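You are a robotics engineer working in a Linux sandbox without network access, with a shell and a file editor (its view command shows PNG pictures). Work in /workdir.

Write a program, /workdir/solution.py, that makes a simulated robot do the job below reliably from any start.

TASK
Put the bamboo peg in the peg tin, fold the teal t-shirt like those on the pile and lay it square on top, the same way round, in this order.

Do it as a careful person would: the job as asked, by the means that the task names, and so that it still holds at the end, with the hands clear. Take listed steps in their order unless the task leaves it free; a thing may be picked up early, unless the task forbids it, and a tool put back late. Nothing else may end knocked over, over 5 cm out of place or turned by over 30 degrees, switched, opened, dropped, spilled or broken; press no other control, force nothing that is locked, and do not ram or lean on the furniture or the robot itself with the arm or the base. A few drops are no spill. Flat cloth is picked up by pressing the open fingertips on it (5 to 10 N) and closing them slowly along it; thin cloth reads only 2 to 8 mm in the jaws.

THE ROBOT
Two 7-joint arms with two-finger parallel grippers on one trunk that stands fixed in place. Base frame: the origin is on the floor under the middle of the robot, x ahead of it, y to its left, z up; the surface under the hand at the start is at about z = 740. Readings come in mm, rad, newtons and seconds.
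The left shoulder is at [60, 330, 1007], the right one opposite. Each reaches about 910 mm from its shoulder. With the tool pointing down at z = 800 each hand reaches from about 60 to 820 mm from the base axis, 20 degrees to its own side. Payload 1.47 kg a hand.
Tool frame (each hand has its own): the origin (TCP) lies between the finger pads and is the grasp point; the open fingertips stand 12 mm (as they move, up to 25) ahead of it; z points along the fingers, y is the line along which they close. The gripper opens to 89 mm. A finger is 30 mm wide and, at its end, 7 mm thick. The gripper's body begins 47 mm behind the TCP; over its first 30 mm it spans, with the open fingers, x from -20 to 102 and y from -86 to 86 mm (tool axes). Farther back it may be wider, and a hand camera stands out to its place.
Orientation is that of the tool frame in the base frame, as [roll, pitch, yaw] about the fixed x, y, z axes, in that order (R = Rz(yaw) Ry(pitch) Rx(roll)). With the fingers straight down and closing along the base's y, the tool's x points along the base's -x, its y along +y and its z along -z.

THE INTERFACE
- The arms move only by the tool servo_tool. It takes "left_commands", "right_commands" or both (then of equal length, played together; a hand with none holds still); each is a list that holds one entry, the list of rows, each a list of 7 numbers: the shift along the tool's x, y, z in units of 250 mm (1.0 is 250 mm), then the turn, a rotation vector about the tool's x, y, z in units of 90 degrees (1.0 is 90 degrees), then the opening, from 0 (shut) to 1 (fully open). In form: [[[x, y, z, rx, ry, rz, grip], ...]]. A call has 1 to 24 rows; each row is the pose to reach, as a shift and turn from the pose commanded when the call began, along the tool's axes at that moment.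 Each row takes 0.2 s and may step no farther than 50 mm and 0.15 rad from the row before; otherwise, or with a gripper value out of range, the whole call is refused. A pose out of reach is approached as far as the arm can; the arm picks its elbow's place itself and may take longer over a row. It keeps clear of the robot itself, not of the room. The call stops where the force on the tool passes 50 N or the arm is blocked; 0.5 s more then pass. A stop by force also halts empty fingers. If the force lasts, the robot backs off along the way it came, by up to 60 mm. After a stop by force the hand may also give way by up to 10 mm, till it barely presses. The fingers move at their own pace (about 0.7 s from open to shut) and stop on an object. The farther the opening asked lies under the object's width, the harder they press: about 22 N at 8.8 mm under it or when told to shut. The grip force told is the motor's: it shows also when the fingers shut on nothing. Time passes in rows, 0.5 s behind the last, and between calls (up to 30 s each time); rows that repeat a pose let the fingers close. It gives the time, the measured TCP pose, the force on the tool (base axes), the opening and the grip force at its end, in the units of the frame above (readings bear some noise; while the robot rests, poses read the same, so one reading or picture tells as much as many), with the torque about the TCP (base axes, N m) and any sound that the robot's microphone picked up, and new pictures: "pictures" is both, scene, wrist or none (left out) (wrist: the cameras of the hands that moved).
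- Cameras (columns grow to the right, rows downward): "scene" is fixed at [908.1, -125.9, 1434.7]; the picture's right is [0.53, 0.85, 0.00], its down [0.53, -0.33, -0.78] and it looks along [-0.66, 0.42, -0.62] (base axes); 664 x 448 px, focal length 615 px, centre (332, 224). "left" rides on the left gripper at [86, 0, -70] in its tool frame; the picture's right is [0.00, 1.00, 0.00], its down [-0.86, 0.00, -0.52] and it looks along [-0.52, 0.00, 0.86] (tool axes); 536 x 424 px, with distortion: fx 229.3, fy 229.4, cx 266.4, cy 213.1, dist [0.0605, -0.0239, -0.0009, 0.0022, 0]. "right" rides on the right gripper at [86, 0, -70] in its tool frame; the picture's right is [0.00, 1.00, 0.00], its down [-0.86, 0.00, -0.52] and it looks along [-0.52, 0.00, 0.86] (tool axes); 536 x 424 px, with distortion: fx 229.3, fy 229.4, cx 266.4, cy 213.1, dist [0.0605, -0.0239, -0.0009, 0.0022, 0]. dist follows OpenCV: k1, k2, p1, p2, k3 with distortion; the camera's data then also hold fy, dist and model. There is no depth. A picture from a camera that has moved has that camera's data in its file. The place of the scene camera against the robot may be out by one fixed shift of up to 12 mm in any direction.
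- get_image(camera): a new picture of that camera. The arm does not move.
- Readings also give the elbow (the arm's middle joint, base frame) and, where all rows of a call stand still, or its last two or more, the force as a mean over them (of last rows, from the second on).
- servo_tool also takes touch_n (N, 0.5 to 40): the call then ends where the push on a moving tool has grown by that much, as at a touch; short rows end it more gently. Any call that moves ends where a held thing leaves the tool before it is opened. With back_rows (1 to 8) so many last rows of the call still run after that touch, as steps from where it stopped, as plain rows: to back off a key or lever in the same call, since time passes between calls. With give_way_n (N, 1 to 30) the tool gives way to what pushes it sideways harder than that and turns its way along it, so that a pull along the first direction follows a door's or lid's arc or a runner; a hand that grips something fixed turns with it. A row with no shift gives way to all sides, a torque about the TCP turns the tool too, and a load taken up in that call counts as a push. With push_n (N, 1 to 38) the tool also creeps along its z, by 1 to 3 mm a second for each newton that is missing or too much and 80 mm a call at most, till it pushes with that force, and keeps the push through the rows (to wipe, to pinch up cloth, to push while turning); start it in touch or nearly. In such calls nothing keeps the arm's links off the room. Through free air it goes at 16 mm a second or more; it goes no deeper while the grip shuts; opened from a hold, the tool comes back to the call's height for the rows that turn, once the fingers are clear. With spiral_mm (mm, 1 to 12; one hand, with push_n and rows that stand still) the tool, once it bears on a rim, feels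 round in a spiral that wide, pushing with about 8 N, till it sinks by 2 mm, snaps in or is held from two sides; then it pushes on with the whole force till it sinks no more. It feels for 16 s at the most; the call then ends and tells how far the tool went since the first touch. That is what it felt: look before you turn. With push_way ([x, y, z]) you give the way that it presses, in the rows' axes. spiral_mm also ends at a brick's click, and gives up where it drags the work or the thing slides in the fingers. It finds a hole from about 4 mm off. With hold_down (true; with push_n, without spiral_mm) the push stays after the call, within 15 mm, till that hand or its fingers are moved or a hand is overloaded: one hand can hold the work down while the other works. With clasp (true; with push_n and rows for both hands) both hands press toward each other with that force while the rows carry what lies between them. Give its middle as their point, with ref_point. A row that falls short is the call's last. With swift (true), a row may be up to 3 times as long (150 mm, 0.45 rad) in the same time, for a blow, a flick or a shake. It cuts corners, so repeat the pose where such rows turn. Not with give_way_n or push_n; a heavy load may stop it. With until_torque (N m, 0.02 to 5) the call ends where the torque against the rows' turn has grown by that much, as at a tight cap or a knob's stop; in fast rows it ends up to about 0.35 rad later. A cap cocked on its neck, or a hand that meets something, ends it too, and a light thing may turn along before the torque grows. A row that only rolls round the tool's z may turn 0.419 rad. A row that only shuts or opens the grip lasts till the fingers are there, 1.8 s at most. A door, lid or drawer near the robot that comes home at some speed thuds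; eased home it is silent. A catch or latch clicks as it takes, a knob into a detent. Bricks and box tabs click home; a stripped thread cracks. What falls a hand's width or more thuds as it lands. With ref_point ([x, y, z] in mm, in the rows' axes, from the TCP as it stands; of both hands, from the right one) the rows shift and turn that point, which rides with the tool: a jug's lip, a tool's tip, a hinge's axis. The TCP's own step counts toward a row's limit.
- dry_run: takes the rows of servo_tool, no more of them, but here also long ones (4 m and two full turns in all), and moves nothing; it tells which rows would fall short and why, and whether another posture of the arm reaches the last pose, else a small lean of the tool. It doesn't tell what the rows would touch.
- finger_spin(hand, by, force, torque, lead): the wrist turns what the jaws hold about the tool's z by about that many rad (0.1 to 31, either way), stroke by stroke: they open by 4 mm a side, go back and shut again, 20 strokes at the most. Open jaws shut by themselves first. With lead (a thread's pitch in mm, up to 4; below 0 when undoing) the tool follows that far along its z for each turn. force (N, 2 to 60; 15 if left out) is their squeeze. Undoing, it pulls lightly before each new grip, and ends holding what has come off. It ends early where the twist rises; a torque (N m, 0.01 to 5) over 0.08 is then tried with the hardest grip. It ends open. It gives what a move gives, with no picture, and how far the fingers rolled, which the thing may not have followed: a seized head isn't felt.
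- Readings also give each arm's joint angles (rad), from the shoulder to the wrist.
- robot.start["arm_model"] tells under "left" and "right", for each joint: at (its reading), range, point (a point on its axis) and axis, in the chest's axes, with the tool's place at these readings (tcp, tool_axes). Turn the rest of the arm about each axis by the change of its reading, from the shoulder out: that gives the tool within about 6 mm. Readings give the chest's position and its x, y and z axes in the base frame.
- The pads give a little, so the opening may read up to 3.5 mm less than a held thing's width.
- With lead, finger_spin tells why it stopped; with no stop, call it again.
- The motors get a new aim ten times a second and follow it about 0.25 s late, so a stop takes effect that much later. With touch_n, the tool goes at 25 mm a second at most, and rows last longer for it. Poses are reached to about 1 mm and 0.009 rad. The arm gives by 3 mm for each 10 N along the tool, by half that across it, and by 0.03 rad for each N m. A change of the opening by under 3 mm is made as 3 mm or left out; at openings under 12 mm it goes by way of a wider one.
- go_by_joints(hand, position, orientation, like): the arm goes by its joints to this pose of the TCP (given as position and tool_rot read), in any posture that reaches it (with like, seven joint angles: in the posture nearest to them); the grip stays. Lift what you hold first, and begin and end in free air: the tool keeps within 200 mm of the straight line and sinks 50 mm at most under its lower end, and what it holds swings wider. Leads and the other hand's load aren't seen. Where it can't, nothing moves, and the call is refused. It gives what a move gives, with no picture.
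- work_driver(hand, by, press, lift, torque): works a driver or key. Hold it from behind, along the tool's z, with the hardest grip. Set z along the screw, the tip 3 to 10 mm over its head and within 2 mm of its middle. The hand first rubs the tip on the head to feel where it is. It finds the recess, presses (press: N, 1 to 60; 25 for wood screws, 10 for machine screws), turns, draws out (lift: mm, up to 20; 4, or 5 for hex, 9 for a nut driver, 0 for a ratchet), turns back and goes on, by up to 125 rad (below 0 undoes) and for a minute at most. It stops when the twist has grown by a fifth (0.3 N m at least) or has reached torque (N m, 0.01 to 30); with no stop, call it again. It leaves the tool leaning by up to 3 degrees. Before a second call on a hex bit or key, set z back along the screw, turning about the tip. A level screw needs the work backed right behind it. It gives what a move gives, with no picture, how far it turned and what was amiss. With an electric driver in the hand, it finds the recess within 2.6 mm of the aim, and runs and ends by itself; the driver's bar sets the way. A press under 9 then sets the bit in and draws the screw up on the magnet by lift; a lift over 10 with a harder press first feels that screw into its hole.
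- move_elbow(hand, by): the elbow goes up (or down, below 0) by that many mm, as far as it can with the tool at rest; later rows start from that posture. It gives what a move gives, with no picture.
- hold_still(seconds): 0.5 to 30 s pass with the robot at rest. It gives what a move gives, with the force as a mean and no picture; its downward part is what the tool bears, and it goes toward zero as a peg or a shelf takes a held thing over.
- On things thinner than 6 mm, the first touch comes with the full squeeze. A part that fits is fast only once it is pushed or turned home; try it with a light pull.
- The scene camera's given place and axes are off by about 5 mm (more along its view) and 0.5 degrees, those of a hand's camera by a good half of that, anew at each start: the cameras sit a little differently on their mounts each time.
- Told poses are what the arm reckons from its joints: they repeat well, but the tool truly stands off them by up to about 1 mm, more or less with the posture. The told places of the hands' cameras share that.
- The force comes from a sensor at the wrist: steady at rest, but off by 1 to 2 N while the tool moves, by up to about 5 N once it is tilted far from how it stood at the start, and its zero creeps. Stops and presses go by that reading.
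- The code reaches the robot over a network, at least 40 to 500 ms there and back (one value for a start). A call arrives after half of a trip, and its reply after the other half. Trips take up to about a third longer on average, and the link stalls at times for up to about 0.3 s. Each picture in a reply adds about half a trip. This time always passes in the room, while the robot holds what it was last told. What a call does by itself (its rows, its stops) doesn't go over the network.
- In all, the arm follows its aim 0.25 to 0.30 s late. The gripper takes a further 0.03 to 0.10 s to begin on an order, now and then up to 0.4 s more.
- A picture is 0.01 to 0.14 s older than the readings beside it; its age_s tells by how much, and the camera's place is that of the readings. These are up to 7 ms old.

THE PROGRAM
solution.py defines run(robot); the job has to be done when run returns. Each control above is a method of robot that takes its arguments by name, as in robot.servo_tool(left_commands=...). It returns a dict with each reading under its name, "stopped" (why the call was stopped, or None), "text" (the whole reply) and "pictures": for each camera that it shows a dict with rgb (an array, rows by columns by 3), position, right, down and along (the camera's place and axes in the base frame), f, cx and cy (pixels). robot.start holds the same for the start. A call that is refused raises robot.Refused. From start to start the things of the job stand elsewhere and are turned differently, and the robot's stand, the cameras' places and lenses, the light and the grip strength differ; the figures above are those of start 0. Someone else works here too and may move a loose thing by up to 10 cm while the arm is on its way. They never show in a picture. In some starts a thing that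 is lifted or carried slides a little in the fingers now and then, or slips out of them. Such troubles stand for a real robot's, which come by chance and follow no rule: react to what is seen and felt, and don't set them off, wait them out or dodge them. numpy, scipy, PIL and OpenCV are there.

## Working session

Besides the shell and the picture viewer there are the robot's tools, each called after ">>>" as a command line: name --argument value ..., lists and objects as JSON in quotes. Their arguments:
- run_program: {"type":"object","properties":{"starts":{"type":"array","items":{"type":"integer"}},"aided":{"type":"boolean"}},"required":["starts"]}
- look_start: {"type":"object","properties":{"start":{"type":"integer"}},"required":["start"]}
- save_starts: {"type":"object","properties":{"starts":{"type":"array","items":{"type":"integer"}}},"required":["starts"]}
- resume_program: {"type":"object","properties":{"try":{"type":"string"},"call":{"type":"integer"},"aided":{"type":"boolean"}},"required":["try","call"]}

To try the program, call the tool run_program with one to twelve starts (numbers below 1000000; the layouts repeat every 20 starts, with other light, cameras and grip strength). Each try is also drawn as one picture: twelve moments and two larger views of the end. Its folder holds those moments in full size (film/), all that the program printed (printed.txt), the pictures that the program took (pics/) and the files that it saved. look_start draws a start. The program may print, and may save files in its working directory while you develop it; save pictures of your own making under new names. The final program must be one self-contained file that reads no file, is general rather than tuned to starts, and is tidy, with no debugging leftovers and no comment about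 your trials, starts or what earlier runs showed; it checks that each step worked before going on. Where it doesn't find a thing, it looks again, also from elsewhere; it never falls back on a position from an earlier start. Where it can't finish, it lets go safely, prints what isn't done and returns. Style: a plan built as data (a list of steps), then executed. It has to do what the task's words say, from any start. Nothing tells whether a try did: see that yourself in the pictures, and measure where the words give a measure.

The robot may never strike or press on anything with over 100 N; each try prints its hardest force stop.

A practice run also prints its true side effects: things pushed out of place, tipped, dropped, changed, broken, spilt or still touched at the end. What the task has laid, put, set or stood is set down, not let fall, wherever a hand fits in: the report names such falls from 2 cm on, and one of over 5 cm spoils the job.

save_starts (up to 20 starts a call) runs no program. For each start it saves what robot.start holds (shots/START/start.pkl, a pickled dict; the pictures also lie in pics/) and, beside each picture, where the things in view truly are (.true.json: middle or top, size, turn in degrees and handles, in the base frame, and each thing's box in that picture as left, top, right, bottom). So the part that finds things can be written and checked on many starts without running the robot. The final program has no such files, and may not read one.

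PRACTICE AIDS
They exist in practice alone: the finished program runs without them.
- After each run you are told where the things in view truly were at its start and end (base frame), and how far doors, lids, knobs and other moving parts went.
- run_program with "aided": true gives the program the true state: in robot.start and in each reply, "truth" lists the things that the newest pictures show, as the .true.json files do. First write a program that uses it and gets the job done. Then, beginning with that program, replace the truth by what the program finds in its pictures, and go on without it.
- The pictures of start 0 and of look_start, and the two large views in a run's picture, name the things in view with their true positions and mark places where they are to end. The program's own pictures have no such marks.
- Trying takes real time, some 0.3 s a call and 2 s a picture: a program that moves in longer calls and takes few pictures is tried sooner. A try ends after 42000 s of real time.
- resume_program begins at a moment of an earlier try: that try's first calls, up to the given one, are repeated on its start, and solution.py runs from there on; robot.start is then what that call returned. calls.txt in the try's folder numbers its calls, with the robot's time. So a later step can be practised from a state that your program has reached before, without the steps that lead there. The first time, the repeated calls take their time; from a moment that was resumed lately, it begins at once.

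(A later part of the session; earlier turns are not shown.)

View /workdir/v/a.jpg

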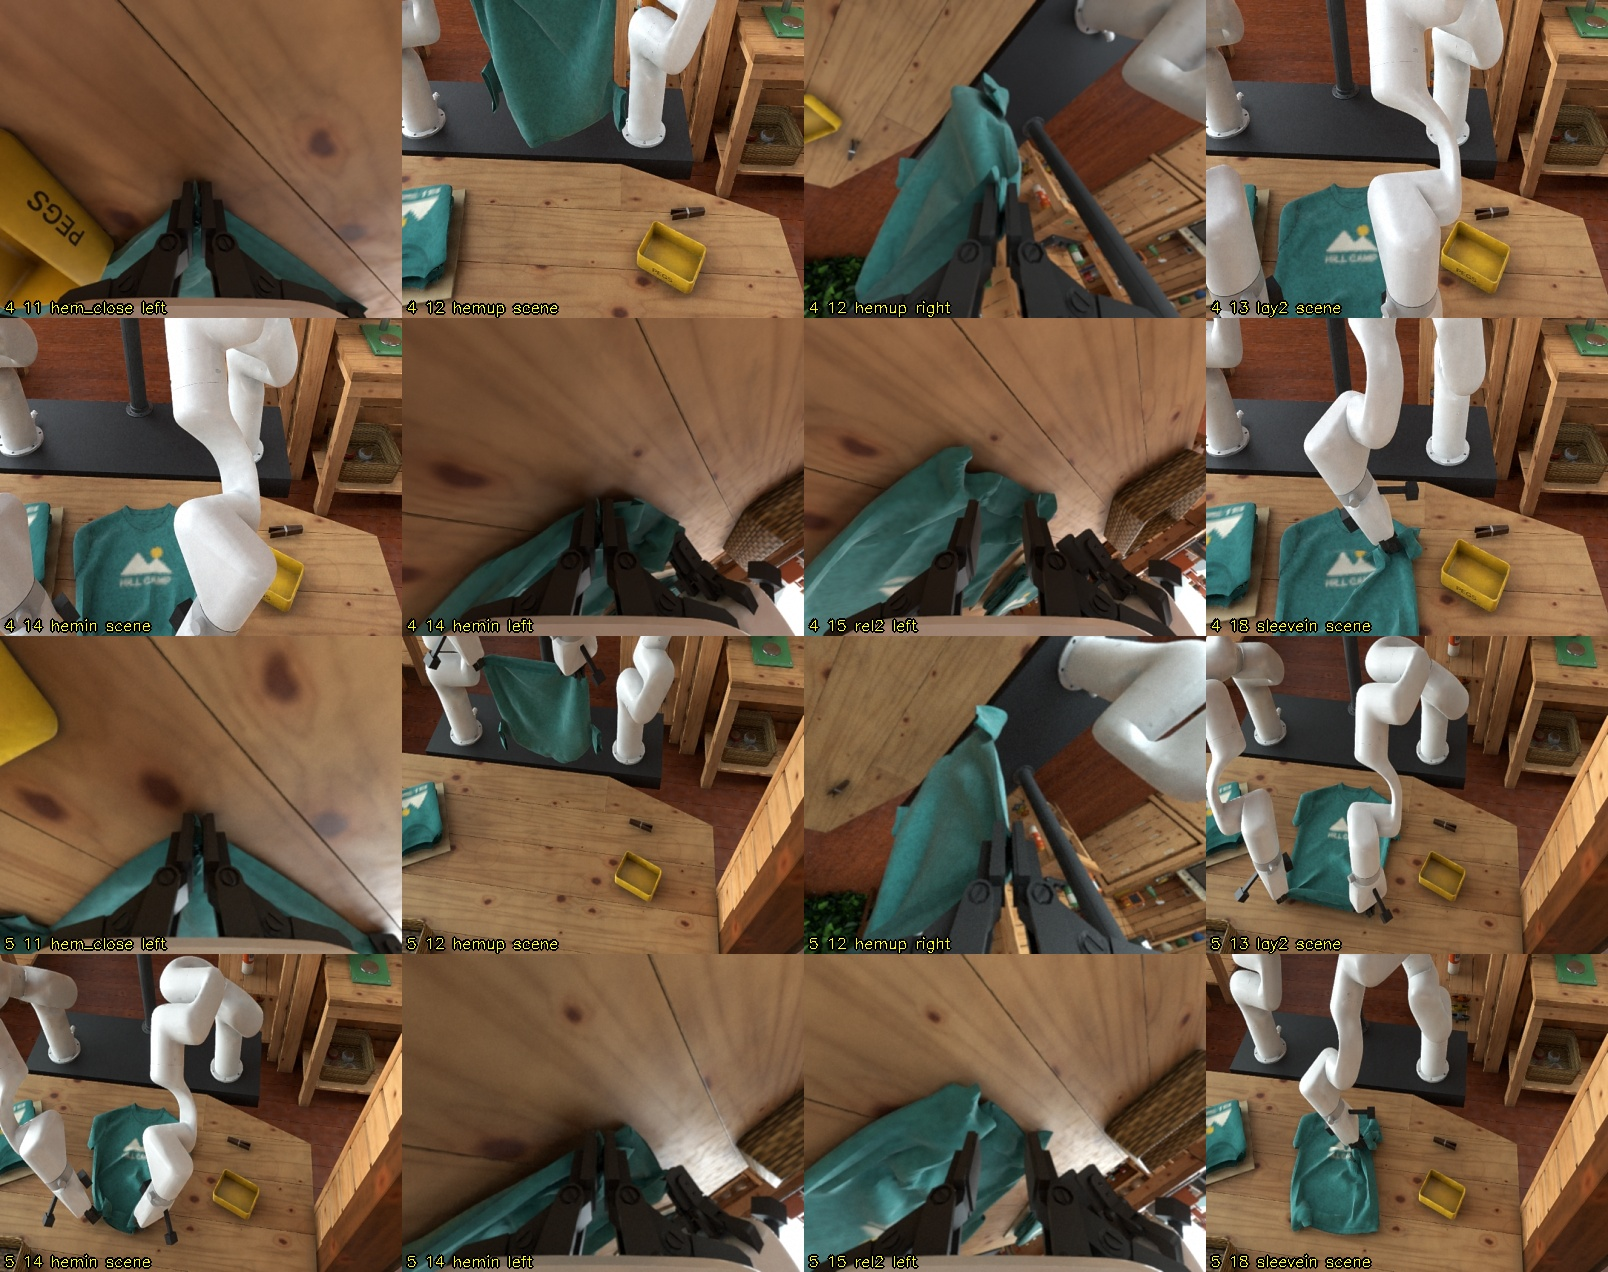

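```bash
cd /workdir; sed -i "s/pl=\[t for t in obs(d,'survey')\[0\]\['truth'\] if t\['name'\]=='shirt board'\]\[0\]/pl=[t for f in sorted(show.glob.glob(d+'\/obs*')) for t in show.load(f)['truth'] if t['name']=='shirt board'][0]/" /tmp/a.py; python3 /tmp/a.py && echo ok
```

```text
[array([456.,  27., 970.])] [454.0, -33.0, 984.0] [382.0, 58.0, 998.0]
[array([515.,  86., 986.]), array([396.,  86., 989.])] [510.0, 76.0, 985.0] [390.0, 106.0, 997.0]
[array([467.,  24., 972.]), array([381.,  24., 988.])] [471.0, -26.0, 983.0] [383.0, 51.0, 995.0]
[array([443.,  27., 982.])] [480.0, 78.0, 981.0] [421.0, 15.0, 998.0]
[array([431.,  27., 964.])] [433.0, -40.0, 985.0] [395.0, 77.0, 999.0]
[array([507.,  88., 985.]), array([396.,  88., 989.])] [504.0, 78.0, 982.0] [385.0, 103.0, 995.0]
ok
```

```bash
cd /workdir; ls; ls dev runs v; cat dev/lib1.py
```

```text
dev
lst.py
mont.py
pics
runs
shots
solution.py
start0
v
dev:
e1.py
e2.py
e3.py
fake.py
h1.py
kin.py
lib0.py
lib1.py
see.py
show.py
vis.py

runs:
002_start4
003_start11
003_start4
003_start5
003_start9
004_start25
004_start29
004_start45
004_start49
004_start5
004_start65
004_start69
004_start85
004_start89
004_start9
005_start16
005_start19
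005_start2
005_start22
005_start24
005_start25
005_start29
005_start36
005_start39
005_start4
005_start5
005_start9

v:
a.jpg
b.jpg
m0.jpg
m1.jpg
m2.jpg
m3.jpg
m4.jpg
import time, pickle, json, os
import numpy as np, cv2
from scipy.spatial.transform import Rotation as Rot
_LOG=[]
def log(*a):
    if not _LOG: _LOG.append(open('log.txt','w'))
    print(*a,file=_LOG[0],flush=True)
def startno(): return int(os.getcwd().split('start')[-1].split('_')[0])
HANDS=('left','right'); TIP=24.5; TABLE=740.
DOWN=np.diag([-1.,1.,-1.])
def P(p,yaw,lean=(0,0),g=0.): return np.array([*p,yaw,*lean,g],float)
def frame(q):
    R=Rot.from_rotvec([q[5],-q[4],0],degrees=True).as_matrix()@Rot.from_euler('z',q[3],degrees=True).as_matrix()@DOWN
    return q[:3]-TIP*R[:,2],R
def unit(a): return np.array([np.cos(np.radians(a)),np.sin(np.radians(a))])
def mod(q,dz=0,g=None,d=(0,0),z=None,lean=None,yaw=None):
    q=q.copy(); q[2]+=dz; q[:2]+=d
    if g is not None: q[6]=g
    if z is not None: q[2]=z
    if lean is not None: q[4:6]=lean
    if yaw is not None: q[3]=yaw
    return q
class Bot:
    def __init__(s,robot):
        s.r=robot; s.last=robot.start; s.n=0; s.calls=0; s.t0=time.time(); s.q={}; s.things={}
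        for h in HANDS:
            s.q[h]=P((0,0,0),0,g=min(1.,robot.start[h+'_grip_width']/88.8)); s.sync(h)
            if s.q[h][6]<0.13: s.q[h][6]=0
            q7=s.last[h+'_joint angles'][6]*(1 if h=='left' else -1); psi=np.degrees(np.arctan2(s.q[h][1]-(330 if h=='left' else -330),s.q[h][0]-60))
            guess=np.degrees(q7)-180+psi; s.q[h][3]+=360*np.round((guess-s.q[h][3])/360)
        s.note()
    def note(s):
        for t in s.last.get('truth') or []:
            if 'centre' in t:
                k=t['name']
                if k.startswith('folded'): k='pile' if t['centre'][2]>770 else 'pile0'
                s.things[k]=t
    def pos(s,h): return np.array(s.last[h+'_position'],float)
    def rot(s,h): return Rot.from_euler('xyz',s.last[h+'_tool_rot']).as_matrix()
    def sync(s,h):
        R=s.rot(h); z=R[:,2]; t=np.degrees(np.arccos(np.clip(-z[2],-1,1))); lean=z[:2]/max(1e-9,np.hypot(*z[:2]))*t
        M=Rot.from_rotvec([lean[1],-lean[0],0],degrees=True).as_matrix().T@R@DOWN
        yaw=np.degrees(np.arctan2(M[1,0],M[0,0])); yaw+=360*np.round((s.q[h][3]-yaw)/360)
        s.q[h]=P(s.pos(h)+TIP*z,yaw,lean,s.q[h][6])
    def say(s,tag):
        L=s.last; s.calls+=1
        log(f"{s.calls} [{tag}] t={L['time']:.1f} wall={time.time()-s.t0:.0f}",*[f"{h[0]}:{np.round(s.q[h][:3]).astype(int).tolist()} F{L[h+'_force']} w{L[h+'_grip_width']}" for h in HANDS],'STOP '+L['stopped'][:70] if L['stopped'] else '')
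        for l in L['text'].split('\n'):
            if 'reach' in l or 'sound' in l or 'heard' in l: log('    !!',l[:220])
    def move(s,left=None,right=None,speed=48.,turn=8.,tag='',hold=0,**kw):
        ways={h:(w if isinstance(w,list) else [w]) for h,w in (('left',left),('right',right)) if w is not None}
        cur={h:s.q[h] for h in ways}; rows={h:[] for h in ways}
        for i in range(max(len(w) for w in ways.values())):
            nxt={h:w[min(i,len(w)-1)] for h,w in ways.items()}; k=1
            while True:
                seg={h:[cur[h]+(nxt[h]-cur[h])*j/k for j in range(k+1)] for h in ways}; ok=True
                for h in ways:
                    F=[frame(q) for q in seg[h]]
                    if np.abs(nxt[h]-cur[h])[3:6].max()/k>turn*1.5: ok=False; break
                    for (p,R),(p2,R2) in zip(F,F[1:]):
                        if np.linalg.norm(p2-p)>speed or np.degrees(np.arccos(np.clip((np.trace(R.T@R2)-1)/2,-1,1)))>turn: ok=False
                if ok: break
                k+=1
            for h in ways: rows[h]+=[mod(q,g=nxt[h][6]) for q in seg[h][1:]]
            cur=nxt
        for h in ways: rows[h]+=[rows[h][-1]]*hold
        return s.play(rows,tag,**kw)
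    def play(s,rows,tag='',pictures=None,**kw):
        N=len(next(iter(rows.values())))
        for a in range(0,N,24):
            cmd={}
            for h in rows:
                p0,R0=s.pos(h),s.rot(h); out=[]
                for q in rows[h][a:a+24]:
                    p,R=frame(q); out.append([*map(float,R0.T@(p-p0)/250),*map(float,Rot.from_matrix(R0.T@R).as_rotvec()/(np.pi/2)),float(q[6])])
                cmd[h+'_commands']=[out]; s.q[h]=rows[h][a:a+24][-1]
            if pictures and a+24>=N: cmd['pictures']=pictures
            s.last=s.r.servo_tool(**cmd,**kw); short=False
            for h in rows:
                w=s.q[h]; s.sync(h); short|=np.linalg.norm(w[:3]-s.q[h][:3])>15
            s.say(tag)
            if s.last['stopped'] or short: break
        s.keep(tag)
        return s.last
    def keep(s,tag):
        if s.last.get('pictures'):
            s.note(); pickle.dump(s.last,open(f'obs_{s.n:03d}_{tag}.pkl','wb')); s.n+=1
            t=s.things.get('teal t-shirt')
            if t: log('      obs',s.n-1,'own',np.array(t['own_corners']).astype(int).tolist(),'neck',t['neck'],'open',t['lies_open'],'top',t['top_z'])
    def snap(s,cam,tag=''):
        o=s.r.get_image(camera=cam); s.calls+=1; s.last={**s.last,**o}; s.keep(tag+'_'+cam)
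        return o['pictures'][cam]
    def pinch(s,tag,push=7,z=750,**T):
        s.move(**{h:[mod(q,z=800),mod(q,z=z)] for h,q in T.items()},tag=tag+'_pre')
        rows={}
        for h in T:
            q=s.q[h]; g=T[h][6]; n=np.r_[frame(q)[1][:2,0],0,0,0,0,0]
            gs=[g,g,g,g*.8,g*.6,g*.4,0,0,0]
            rows[h]=[mod(q,g=x)+n*0.3*(i%2) for i,x in enumerate(gs)]
        s.play(rows,tag+'_close',push_n=push,pictures='wrist')
    def own(s): return np.array(s.things['teal t-shirt']['own_corners'],float)
```

```bash
cd /workdir; cat dev/e3.py; cat dev/see.py
```

```text
VAR={ # hem pinch, sleeve pinch, hem-end pinch, transfer
 5:('diag','corner','x','collar'),25:('x','mid','x','fold'),9:('y','corner','y','collar'),29:('diag','mid','y','fold'),
 2:('x','corner','diag','collar'),22:('y','mid','diag','fold'),4:('diag','corner','x','two'),24:('x','mid','y','twodiag'),
 19:('x','corner','x','collar_y'),39:('diag','midpar','x','fold_y'),16:('x','midpar','diag','collar_tilt'),36:('diag','corner','y','fold_tilt')}
def look(b,c,tag,x=430):
    b.move(left=[mod(b.q['left'],z=max(b.q['left'][2],900)),P((x,c+230,1080),-90,(0,5),1)],right=[mod(b.q['right'],z=max(b.q['right'][2],900)),P((x,c-130,1120),-270,(0,-10),1)],tag=tag,pictures='both')
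def release(b,tag,g=0.45,**D):
    b.move(**{h:[mod(b.q[h],g=g,dz=1),mod(b.q[h],g=g,dz=2),mod(b.q[h],g=g,dz=3),mod(b.q[h],g=g,dz=15,d=np.array(d)*.7),mod(b.q[h],g=g,dz=60,d=d)] for h,d in D.items()},tag=tag,pictures='wrist')
def arc(q0,p1,h,n=8,lean=None,yaw=None):
    q1=mod(q0,lean=lean,yaw=yaw); q1[:3]=p1; out=[]
    for t in np.linspace(0,np.pi,n+1)[1:]:
        q=q0+(q1-q0)*(1-np.cos(t))/2; q[3:6]=(q0+(q1-q0)*t/np.pi)[3:6]; q[2]+=h*np.sin(t); out.append(q)
    return out
def unfold1(b,c):
    y0=b.things['teal t-shirt']['centre'][1]; xy=(452,y0-96)
    b.move(left=P((*xy,950),-270,g=.55),right=P((430,-330,1100),-270,g=1),tag='turn',pictures='both')
    b.move(right=P((430,c-390,1140),-270,(0,62),1),tag='rview')
    b.pinch('heap',left=P((*xy,0),-270,g=.55),z=754)
    b.move(left=[P((*xy,980),-270),P((450,c,1180),-270,(0,-20)),P((430,c-24,1470),-270,(0,-80))],tag='lift',pictures='both')
    b.snap('right','hang')
    p=b.own()[3]; L=b.q['left'][:3]
    if os.getcwd().startswith('/tmp'): p=L-[0,0,480]
    p+=(L-p)/np.linalg.norm(L-p)*18; z=frame(P(p,-270,(0,75)))[1][:,2]
    b.move(right=[P(p-z*105,-270,(0,75),.8),P(p+z*17,-270,(0,75),.8)],tag='in',pictures='wrist')
    q=b.q['right']; b.move(right=[mod(q,g=0,dz=.3*i) for i in range(4)],tag='close',pictures='wrist')
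    d=410; way=[[],[]]
    for f in (0.25,0.5,0.75,1):
        u=np.array([0,np.sin(f*np.pi/2),np.cos(f*np.pi/2)])*(d+20*(1-f))/2; m=np.array([430,c,1230-30*f-30*np.sin(f*np.pi)])
        way[0].append(P(m+u,-270,(0,-80+45*f))); way[1].append(P(m-u,-270,(0,75-40*f)))
    path=[(600,1080,30),(590,960,20),(450,815,10),(290,762,5)]
    b.move(left=way[0],right=way[1],tag='spread',pictures='both')
    b.move(left=[P((x,c+212,z),-270,(0,-t)) for x,z,t in path],right=[P((x,c-212,z),-270,(0,t)) for x,z,t in path],tag='lay1',pictures='both')
    release(b,'rel1',left=(0,15),right=(0,-15))
    look(b,c,'look1')
def hemlay(b,c,v):
    H=b.own()[:2,:2]; H=H[np.argsort(-H[:,1])]
    if os.getcwd().startswith('/tmp'): H=np.array([[560,c+160.],[560,c-160]])
    if v=='diag': T=dict(left=P((*(H[0]+[-12,-12]),0),-135,g=.62),right=P((*(H[1]+[-12,12]),0),-225,g=.62))
    if v=='x': T=dict(left=P((*(H[0]+[-8,-12]),0),-90,g=.5),right=P((*(H[1]+[-8,12]),0),-270,g=.5))
    if v=='y': T=dict(left=P((*(H[0]+[-12,-8]),0),-180,g=.5),right=P((*(H[1]+[-12,8]),0),-180,g=.5))
    b.pinch('hem',**T)
    w=(T['left'][1]-T['right'][1])/2; yl,yr=T['left'][3],T['right'][3]
    def both(path,**k): b.move(left=[P((x,c+w,z),yl,(t,0)) for x,z,t in path],right=[P((x,c-w,z),yr,(t,0)) for x,z,t in path],**k)
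    both([(520,850,0),(360,1130,-10),(260,1200,-20)],tag='hemup',pictures='both')
    both([(250,1165,-20),(290,1110,-15),(480,910,0),(600,790,8),(650,752,10)],tag='lay2',speed=40,pictures='both')
    return w
def sidefolds(b,c,w,v):
    y1=2*97-w+14
    b.move(left=arc(b.q['left'],(648,c+y1,758),45,6,lean=(10,-25)),right=arc(b.q['right'],(648,c-y1,758),45,6,lean=(10,25)),tag='hemin',pictures='both')
    release(b,'rel2',g=.35,left=(20,0),right=(20,0))
    look(b,c,'look2')
    S=b.own()[2:,:2]; S=S[np.argsort(-S[:,1])]
    if os.getcwd().startswith('/tmp'): S=np.array([[310,c+240.],[310,c-240]])
    for h,sg,s in (('left',1,S[0]),('right',-1,S[1])):
        if v=='corner': p,yaw,g=s+[8,-17*sg],(-75 if sg>0 else -285),.6
        if v=='mid': p,yaw,g=s+[42,-28*sg],(-155 if sg>0 else -205),.5
        if v=='midpar': p,yaw,g=s+[40,-34*sg],(-65 if sg>0 else -295),.5
        o='right' if sg>0 else 'left'
        b.move(**{h:P((*p,850),yaw,g=g),o:P((430,c-sg*380,1050),b.q[o][3],g=1)},tag='oversleeve')
        b.pinch('sleeve',**{h:P((*p,0),yaw,g=g)})
        r=abs(p[1]-c)-97; dy=(-30 if v!='midpar' else -45)*sg
        b.move(**{h:arc(b.q[h],(p[0],c+sg*(97-r+14),762),r*.75,10,lean=(0,25*sg))},tag='sleevein',pictures='both')
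        release(b,'rel3',**{h:(0,-20*sg)})
    look(b,c,'look3')
def halffold(b,c,v):
    xh=b.own()[:2,0].mean(); xn=b.things['teal t-shirt']['neck'][0]
    if os.getcwd().startswith('/tmp'): xh,xn=660,240
    if v=='x': T=dict(left=P((xh-8,c+70,0),-90,(0,-12),g=.55),right=P((xh-8,c-70,0),-270,(0,12),g=.55))
    if v=='y': T=dict(left=P((xh-15,c+82,0),-180,(0,-6),g=.5),right=P((xh-15,c-82,0),-180,(0,6),g=.5))
    if v=='diag': T=dict(left=P((xh-14,c+83,0),-135,(-8,-8),g=.65),right=P((xh-14,c-83,0),-225,(-8,8),g=.65))
    b.pinch('end',z=756,**T)
    b.move(**{h:arc(b.q[h],(xn+25,b.q[h][1],772),140,12,lean=(25,b.q[h][5])) for h in HANDS},tag='half',pictures='both')
    release(b,'rel4',left=(-20,0),right=(-20,0))
    look(b,c,'look4',380)
    return xn,(xh+xn+15)/2
def transfer(b,c,v,xn,xf):
    pile=b.things['pile']; pc=np.array(pile['centre'][:2]); a=pile['yaw']+90; u=unit(a); n=unit(a+90); top=791
    if v.startswith('two'):
        if v=='two': T=dict(left=P((xn+16,c+70,0),-90,(0,-12),g=.6),right=P((xn+16,c-70,0),-270,(0,12),g=.6))
        else: T=dict(left=P((xn+28,c+78,0),-45,(8,-8),g=.75),right=P((xn+28,c-78,0),-315,(8,8),g=.75))
        b.pinch('packet',z=765,push=9,**T); w=T['left'][1]-c; back=100 if v=='two' else 85; sgn=1; R=back+114
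        def at(s,z,t): return {h:P((*(pc+u*s+n*w*k),z),T[h][3]+a,u*t-n*12*k) for h,k in (('left',1),('right',-1))}
        up={h:[mod(b.q[h],dz=90,d=(30,0)),mod(b.q[h],z=1040,d=(130,0))] for h in HANDS}
    else:
        sgn=1 if v.startswith('collar') else -1; x0=xn+8 if sgn>0 else xf-10; yaw=-180 if v.endswith('_y') else -270; lean=(0,0)
        if v.endswith('_y'): x0+=8*sgn
        if v.endswith('tilt'): yaw=-180; lean=(30*sgn,0); x0+=8*sgn
        b.move(left=P((430,c+330,1080),-90,g=1),right=P((x0,c,850),yaw,lean,g=.6),tag='overpacket')
        b.pinch('packet',z=765,push=9,right=P((x0,c,0),yaw,lean,g=.6)); back=100; R=214
        def at(s,z,t): return {'right':P((*(pc+u*s*sgn),z),yaw+a,u*t*sgn)}
        up={'right':[mod(b.q['right'],dz=90,d=(30*sgn,0)),mod(b.q['right'],z=1040,d=(130*sgn,0),lean=(0,0))]}
    b.move(**up,tag='packetup',speed=35,pictures='both')
    if 'left' not in up: b.move(left=P((400,c+130,980),-90,(0,-25),g=1),tag='watch',pictures='wrist')
    path=[at(back-R-15,top+R+25,0)]+[at(back-R-15*np.cos(t)+R*np.sin(t),top+14+(R-14)*np.cos(t),-35*t/1.57) for t in np.linspace(0,np.pi/2,8)]
    b.move(**{h:[p[h] for p in path[:2]] for h in up},tag='overpile',speed=35,pictures='both')
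    b.move(**{h:[p[h] for p in path[2:]] for h in up},tag='place',speed=35,pictures='both')
    release(b,'rel5',**{h:u*30*sgn for h in up})
    b.move(left=[mod(b.q['left'],z=max(950,b.q['left'][2])),P((400,pc[1]+400,1000),-90,(0,-20),1)],right=[mod(b.q['right'],z=950),P((pc[0]+60,pc[1],1030),-180+a,u*25,1)],tag='final',pictures='both')
def run(robot):
    b=Bot(robot); v=VAR[startno()]; log(v); c=110 if startno()%20 in (4,19) else 50
    b.move(left=P((430,330,1170),0,(-25,0),1),right=P((430,-200,1170),0,(-25,0),1),tag='survey',pictures='both')
    if 'pile' not in b.things: b.things['pile']=dict(centre=[430,-380,780],yaw=-70)
    unfold1(b,c); w=hemlay(b,c,v[0]); sidefolds(b,c,w,v[1]); xn,xf=halffold(b,c,v[2]); transfer(b,c,v[3],xn,xf)
from scipy import ndimage, optimize
CLEAR_ROWS=238
RES=2.0; X0,X1,Y0,Y1=150.,870.,-640.,640.
GX,GY=np.meshgrid(np.arange(X0,X1,RES),np.arange(Y0,Y1,RES),indexing='ij')
HALF=np.array([(13,0),(10,30),(0,52),(9,64),(28,110),(56,165),(110,253),(200,207),(183,163),(428,163),(428,0)],float)
OUTLINE=np.vstack([HALF,HALF[-2:0:-1]*[1,-1]])
def project(pic,P):
    d=np.asarray(P,float)-pic['position']; z=d@pic['along']; ok=z>1; z=np.maximum(z,1)
    x,y=d@pic['right']/z,d@pic['down']/z
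    k1,k2,p1,p2,k3=pic.get('dist',np.zeros(5)); r2=x*x+y*y; g=1+r2*(k1+r2*(k2+r2*k3)); ok&=r2<3
    u=pic['f']*(x*g+2*p1*x*y+p2*(r2+2*x*x))+pic['cx']; v=pic.get('fy',pic['f'])*(y*g+p1*(r2+2*y*y)+2*p2*x*y)+pic['cy']
    return np.where(ok,u,-1e4),np.where(ok,v,-1e4)
def rays(pic,uv):
    K=np.array([[pic['f'],0,pic['cx']],[0,pic.get('fy',pic['f']),pic['cy']],[0,0,1]])
    n=cv2.undistortPoints(np.asarray(uv,float).reshape(-1,1,2),K,np.asarray(pic.get('dist',np.zeros(5)),float))[:,0]
    d=n[:,:1]*pic['right']+n[:,1:]*pic['down']+pic['along']
    return d/np.linalg.norm(d,axis=1,keepdims=True)
def mosaic(pics,z):
    rgb=np.zeros(GX.shape+(3,),np.float32); best=np.full(GX.shape,np.inf)
    for pic in pics:
        u,v=project(pic,np.dstack([GX,GY,np.full(GX.shape,z)]))
        slant=np.hypot(GX-pic['position'][0],GY-pic['position'][1])
        use=(u>1)&(u<pic['rgb'].shape[1]-2)&(v>1)&(v<CLEAR_ROWS)&(slant<best)
        rgb[use]=cv2.remap(pic['rgb'],u.astype('f4'),v.astype('f4'),cv2.INTER_LINEAR)[use]; best[use]=slant[use]
    return rgb,np.isfinite(best)
def tealness(rgb):
    r,g,b=np.moveaxis(cv2.GaussianBlur(rgb.astype(np.float32),(0,0),0.8),-1,0)
    return (np.minimum(g,1.2*b)-r)/(r+g+b+60)
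def cloth_mask(rgb):
    t=tealness(rgb); lab,n=ndimage.label(t>0.02); core=np.unique(lab[ndimage.binary_erosion(t>0.10)])
    m=np.isin(lab,core[core>0])&ndimage.binary_dilation(t>0.07,iterations=2)
    return m
def cells(xy): return (np.asarray(xy,float)-[X0,Y0])/RES
def fill(poly):
    m=np.zeros(GX.shape,np.uint8); cv2.fillPoly(m,[np.round(cells(poly)[:,::-1]*8).astype(np.int32)],1,shift=3); return m>0
def contour(mask):
    c=max(cv2.findContours(mask.astype(np.uint8),cv2.RETR_EXTERNAL,cv2.CHAIN_APPROX_NONE)[0],key=len)[:,0,::-1]
    return ndimage.gaussian_filter1d(c*RES+[X0,Y0],1.0,axis=0,mode='wrap')
def shirt_mask(pics,pile,z=746.):
    rgb,seen=mosaic(pics,z); teal=cloth_mask(rgb)
    if pile is not None: teal&=~pile
    r,g,b=np.moveaxis(rgb,-1,0); pale=(b>0.75*r)&(r>1.5*np.median(r[teal]))&seen
    m=ndimage.binary_opening(ndimage.binary_fill_holes(teal|(pale&ndimage.binary_closing(teal,iterations=12))))
    lab,n=ndimage.label(m); m=lab==1+np.argmax(np.bincount(lab.ravel())[1:])
    inner=ndimage.binary_erosion(m,iterations=3)
    return m,inner&~teal&(r>1.5*np.median(r[teal])),rgb
def place(pose,st):
    st=np.asarray(st,float); return pose[:2]+st[...,:1]*unit(pose[2])+st[...,1:]*unit(pose[2]+90)
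def folded(fold,p):
    if fold is None: return p
    n=unit(fold[0]); return p-2*np.maximum(p@n-fold[1],0)[...,None]*n
def dense(poly,step):
    poly=np.vstack([poly,poly[:1]]); s=np.r_[0,np.cumsum(np.linalg.norm(np.diff(poly,axis=0),axis=1))]; t=np.arange(0,s[-1],step)
    return np.c_[np.interp(t,s,poly[:,0]),np.interp(t,s,poly[:,1])]
def fit_shirt(mask):
    """Pose of the flat template, folded along at most one line, that best covers the mask."""
    edge=contour(mask); mid=edge.mean(0); N=200; res=4.; org=mid-N*res/2
    def draw(*polys,res=res):
        m=np.zeros((int(N*4/res),)*2,np.uint8)
        for p in polys: cv2.fillPoly(m,[np.round((p-org)/res*16).astype(np.int32)],1,shift=4)
        return m
    pts=dense(OUTLINE,6.)
    def model(x,r):
        p=place(x[:3],pts)
        if len(x)==3: return draw(p,res=r)
        n=unit(x[3]); d=p@n-x[4]-mid@n
        return draw(p-np.maximum(d,0)[:,None]*n,p-(d+np.maximum(d,0))[:,None]*n,res=r)
    seen={r:draw(edge,res=r) for r in (4.,2.)}
    def miss(x,r=4.): return cv2.countNonZero(model(x,r)^seen[r])/cv2.countNonZero(seen[r])
    hull=cv2.approxPolyDP(cv2.convexHull(edge.astype(np.float32)),7,True)[:,0].astype(float)
    sides=np.roll(hull,-1,0)-hull; L=np.linalg.norm(sides,axis=1); lines=[None]
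    for i in np.argsort(-L)[:3]:
        n=np.array([sides[i,1],-sides[i,0]])/L[i]; n*=np.sign((hull[i]-mid)@n)
        if L[i]>150: lines.append([np.degrees(np.arctan2(n[1],n[0])),(hull[i]-mid)@n+4])
    seeds=[]
    for line in lines:
        polys=[edge] if line is None else [edge,edge-2*(((edge-mid)@unit(line[0]))-line[1])[:,None]*unit(line[0])]
        area=np.pad(cv2.resize(draw(*polys).astype(np.float32),None,fx=.5,fy=.5,interpolation=cv2.INTER_AREA),25); found=[]
        for a in range(0,360,8):
            p=place(np.array([0,0,a]),OUTLINE); lo=p.min(0); t=np.zeros(tuple((np.ptp(p,axis=0)[::-1]/8+2).astype(int)),np.float32)
            cv2.fillPoly(t,[np.round((p-lo)*2).astype(np.int32)],1,shift=4)
            c=cv2.matchTemplate(area,t,cv2.TM_CCORR); j,i=np.nonzero((c==ndimage.maximum_filter(c,3))&(c>0.97*c.max()))
            for k in np.linspace(0,len(i)-1,min(len(i),8)).astype(int):
                x=np.r_[org+(np.array([i[k],j[k]])-25)*8+2-lo,a,line or []]; found.append((miss(x),x))
        seeds+=sorted(found,key=lambda f:f[0])[:5]
    def polish(x,r,step,n):
        o=optimize.minimize(miss,x,args=(r,),method='Nelder-Mead',options=dict(initial_simplex=np.vstack([x,x+np.diag([1,1,.4,.3,.6][:len(x)])*step]),maxfev=n,xatol=.3,fatol=1e-4))
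        return o.fun+0.008*(len(x)>3),o.x
    best=sorted((polish(x,4.,12,160) for _,x in sorted(seeds,key=lambda f:f[0])[:10]),key=lambda f:f[0])[:2]
    err,x=min((polish(x,2.,5,200) for _,x in best),key=lambda f:f[0])
    return err,x[:3],(None if len(x)==3 else np.array([x[3],x[4]+mid@unit(x[3])]))
def hanging_tips(pic,top):
    """Rays to the downward tips of the cloth that hangs from `top`, with their heights in its plane."""
    lab,n=ndimage.label(ndimage.binary_closing(cloth_mask(pic['rgb']),iterations=2))
    u,v=project(pic,top-np.arange(60,330,10)[:,None]*[0,0,1]); line=np.zeros(lab.shape,np.uint8)
    cv2.polylines(line,[np.c_[u,v][u>-1e3].astype(np.int32)],False,1,30); ids=lab[(line>0)&(lab>0)]
    if not len(ids): return []
    c=max(cv2.findContours((lab==np.bincount(ids).argmax()).astype(np.uint8),cv2.RETR_EXTERNAL,cv2.CHAIN_APPROX_NONE)[0],key=len)[:,0]
    d=rays(pic,ndimage.gaussian_filter1d(c.astype(float),1.2,axis=0,mode='wrap')); n=np.r_[top[:2]-pic['position'][:2],0]
    p=pic['position']+d*(n@n/(d@n))[:,None]; z=p[:,2]
    k=np.nonzero((z==ndimage.minimum_filter1d(z,41,mode='wrap'))&(z<z.min()+70))[0]
    return [(d[i],p[i]) for i in k[np.argsort(z[k])]]
def meet(o1,d1,o2,d2):
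    t=np.linalg.lstsq(np.c_[d1,-d2],o2-o1,rcond=None)[0]; a,b=o1+t[0]*d1,o2+t[1]*d2
    return (a+b)/2,np.linalg.norm(a-b)
```

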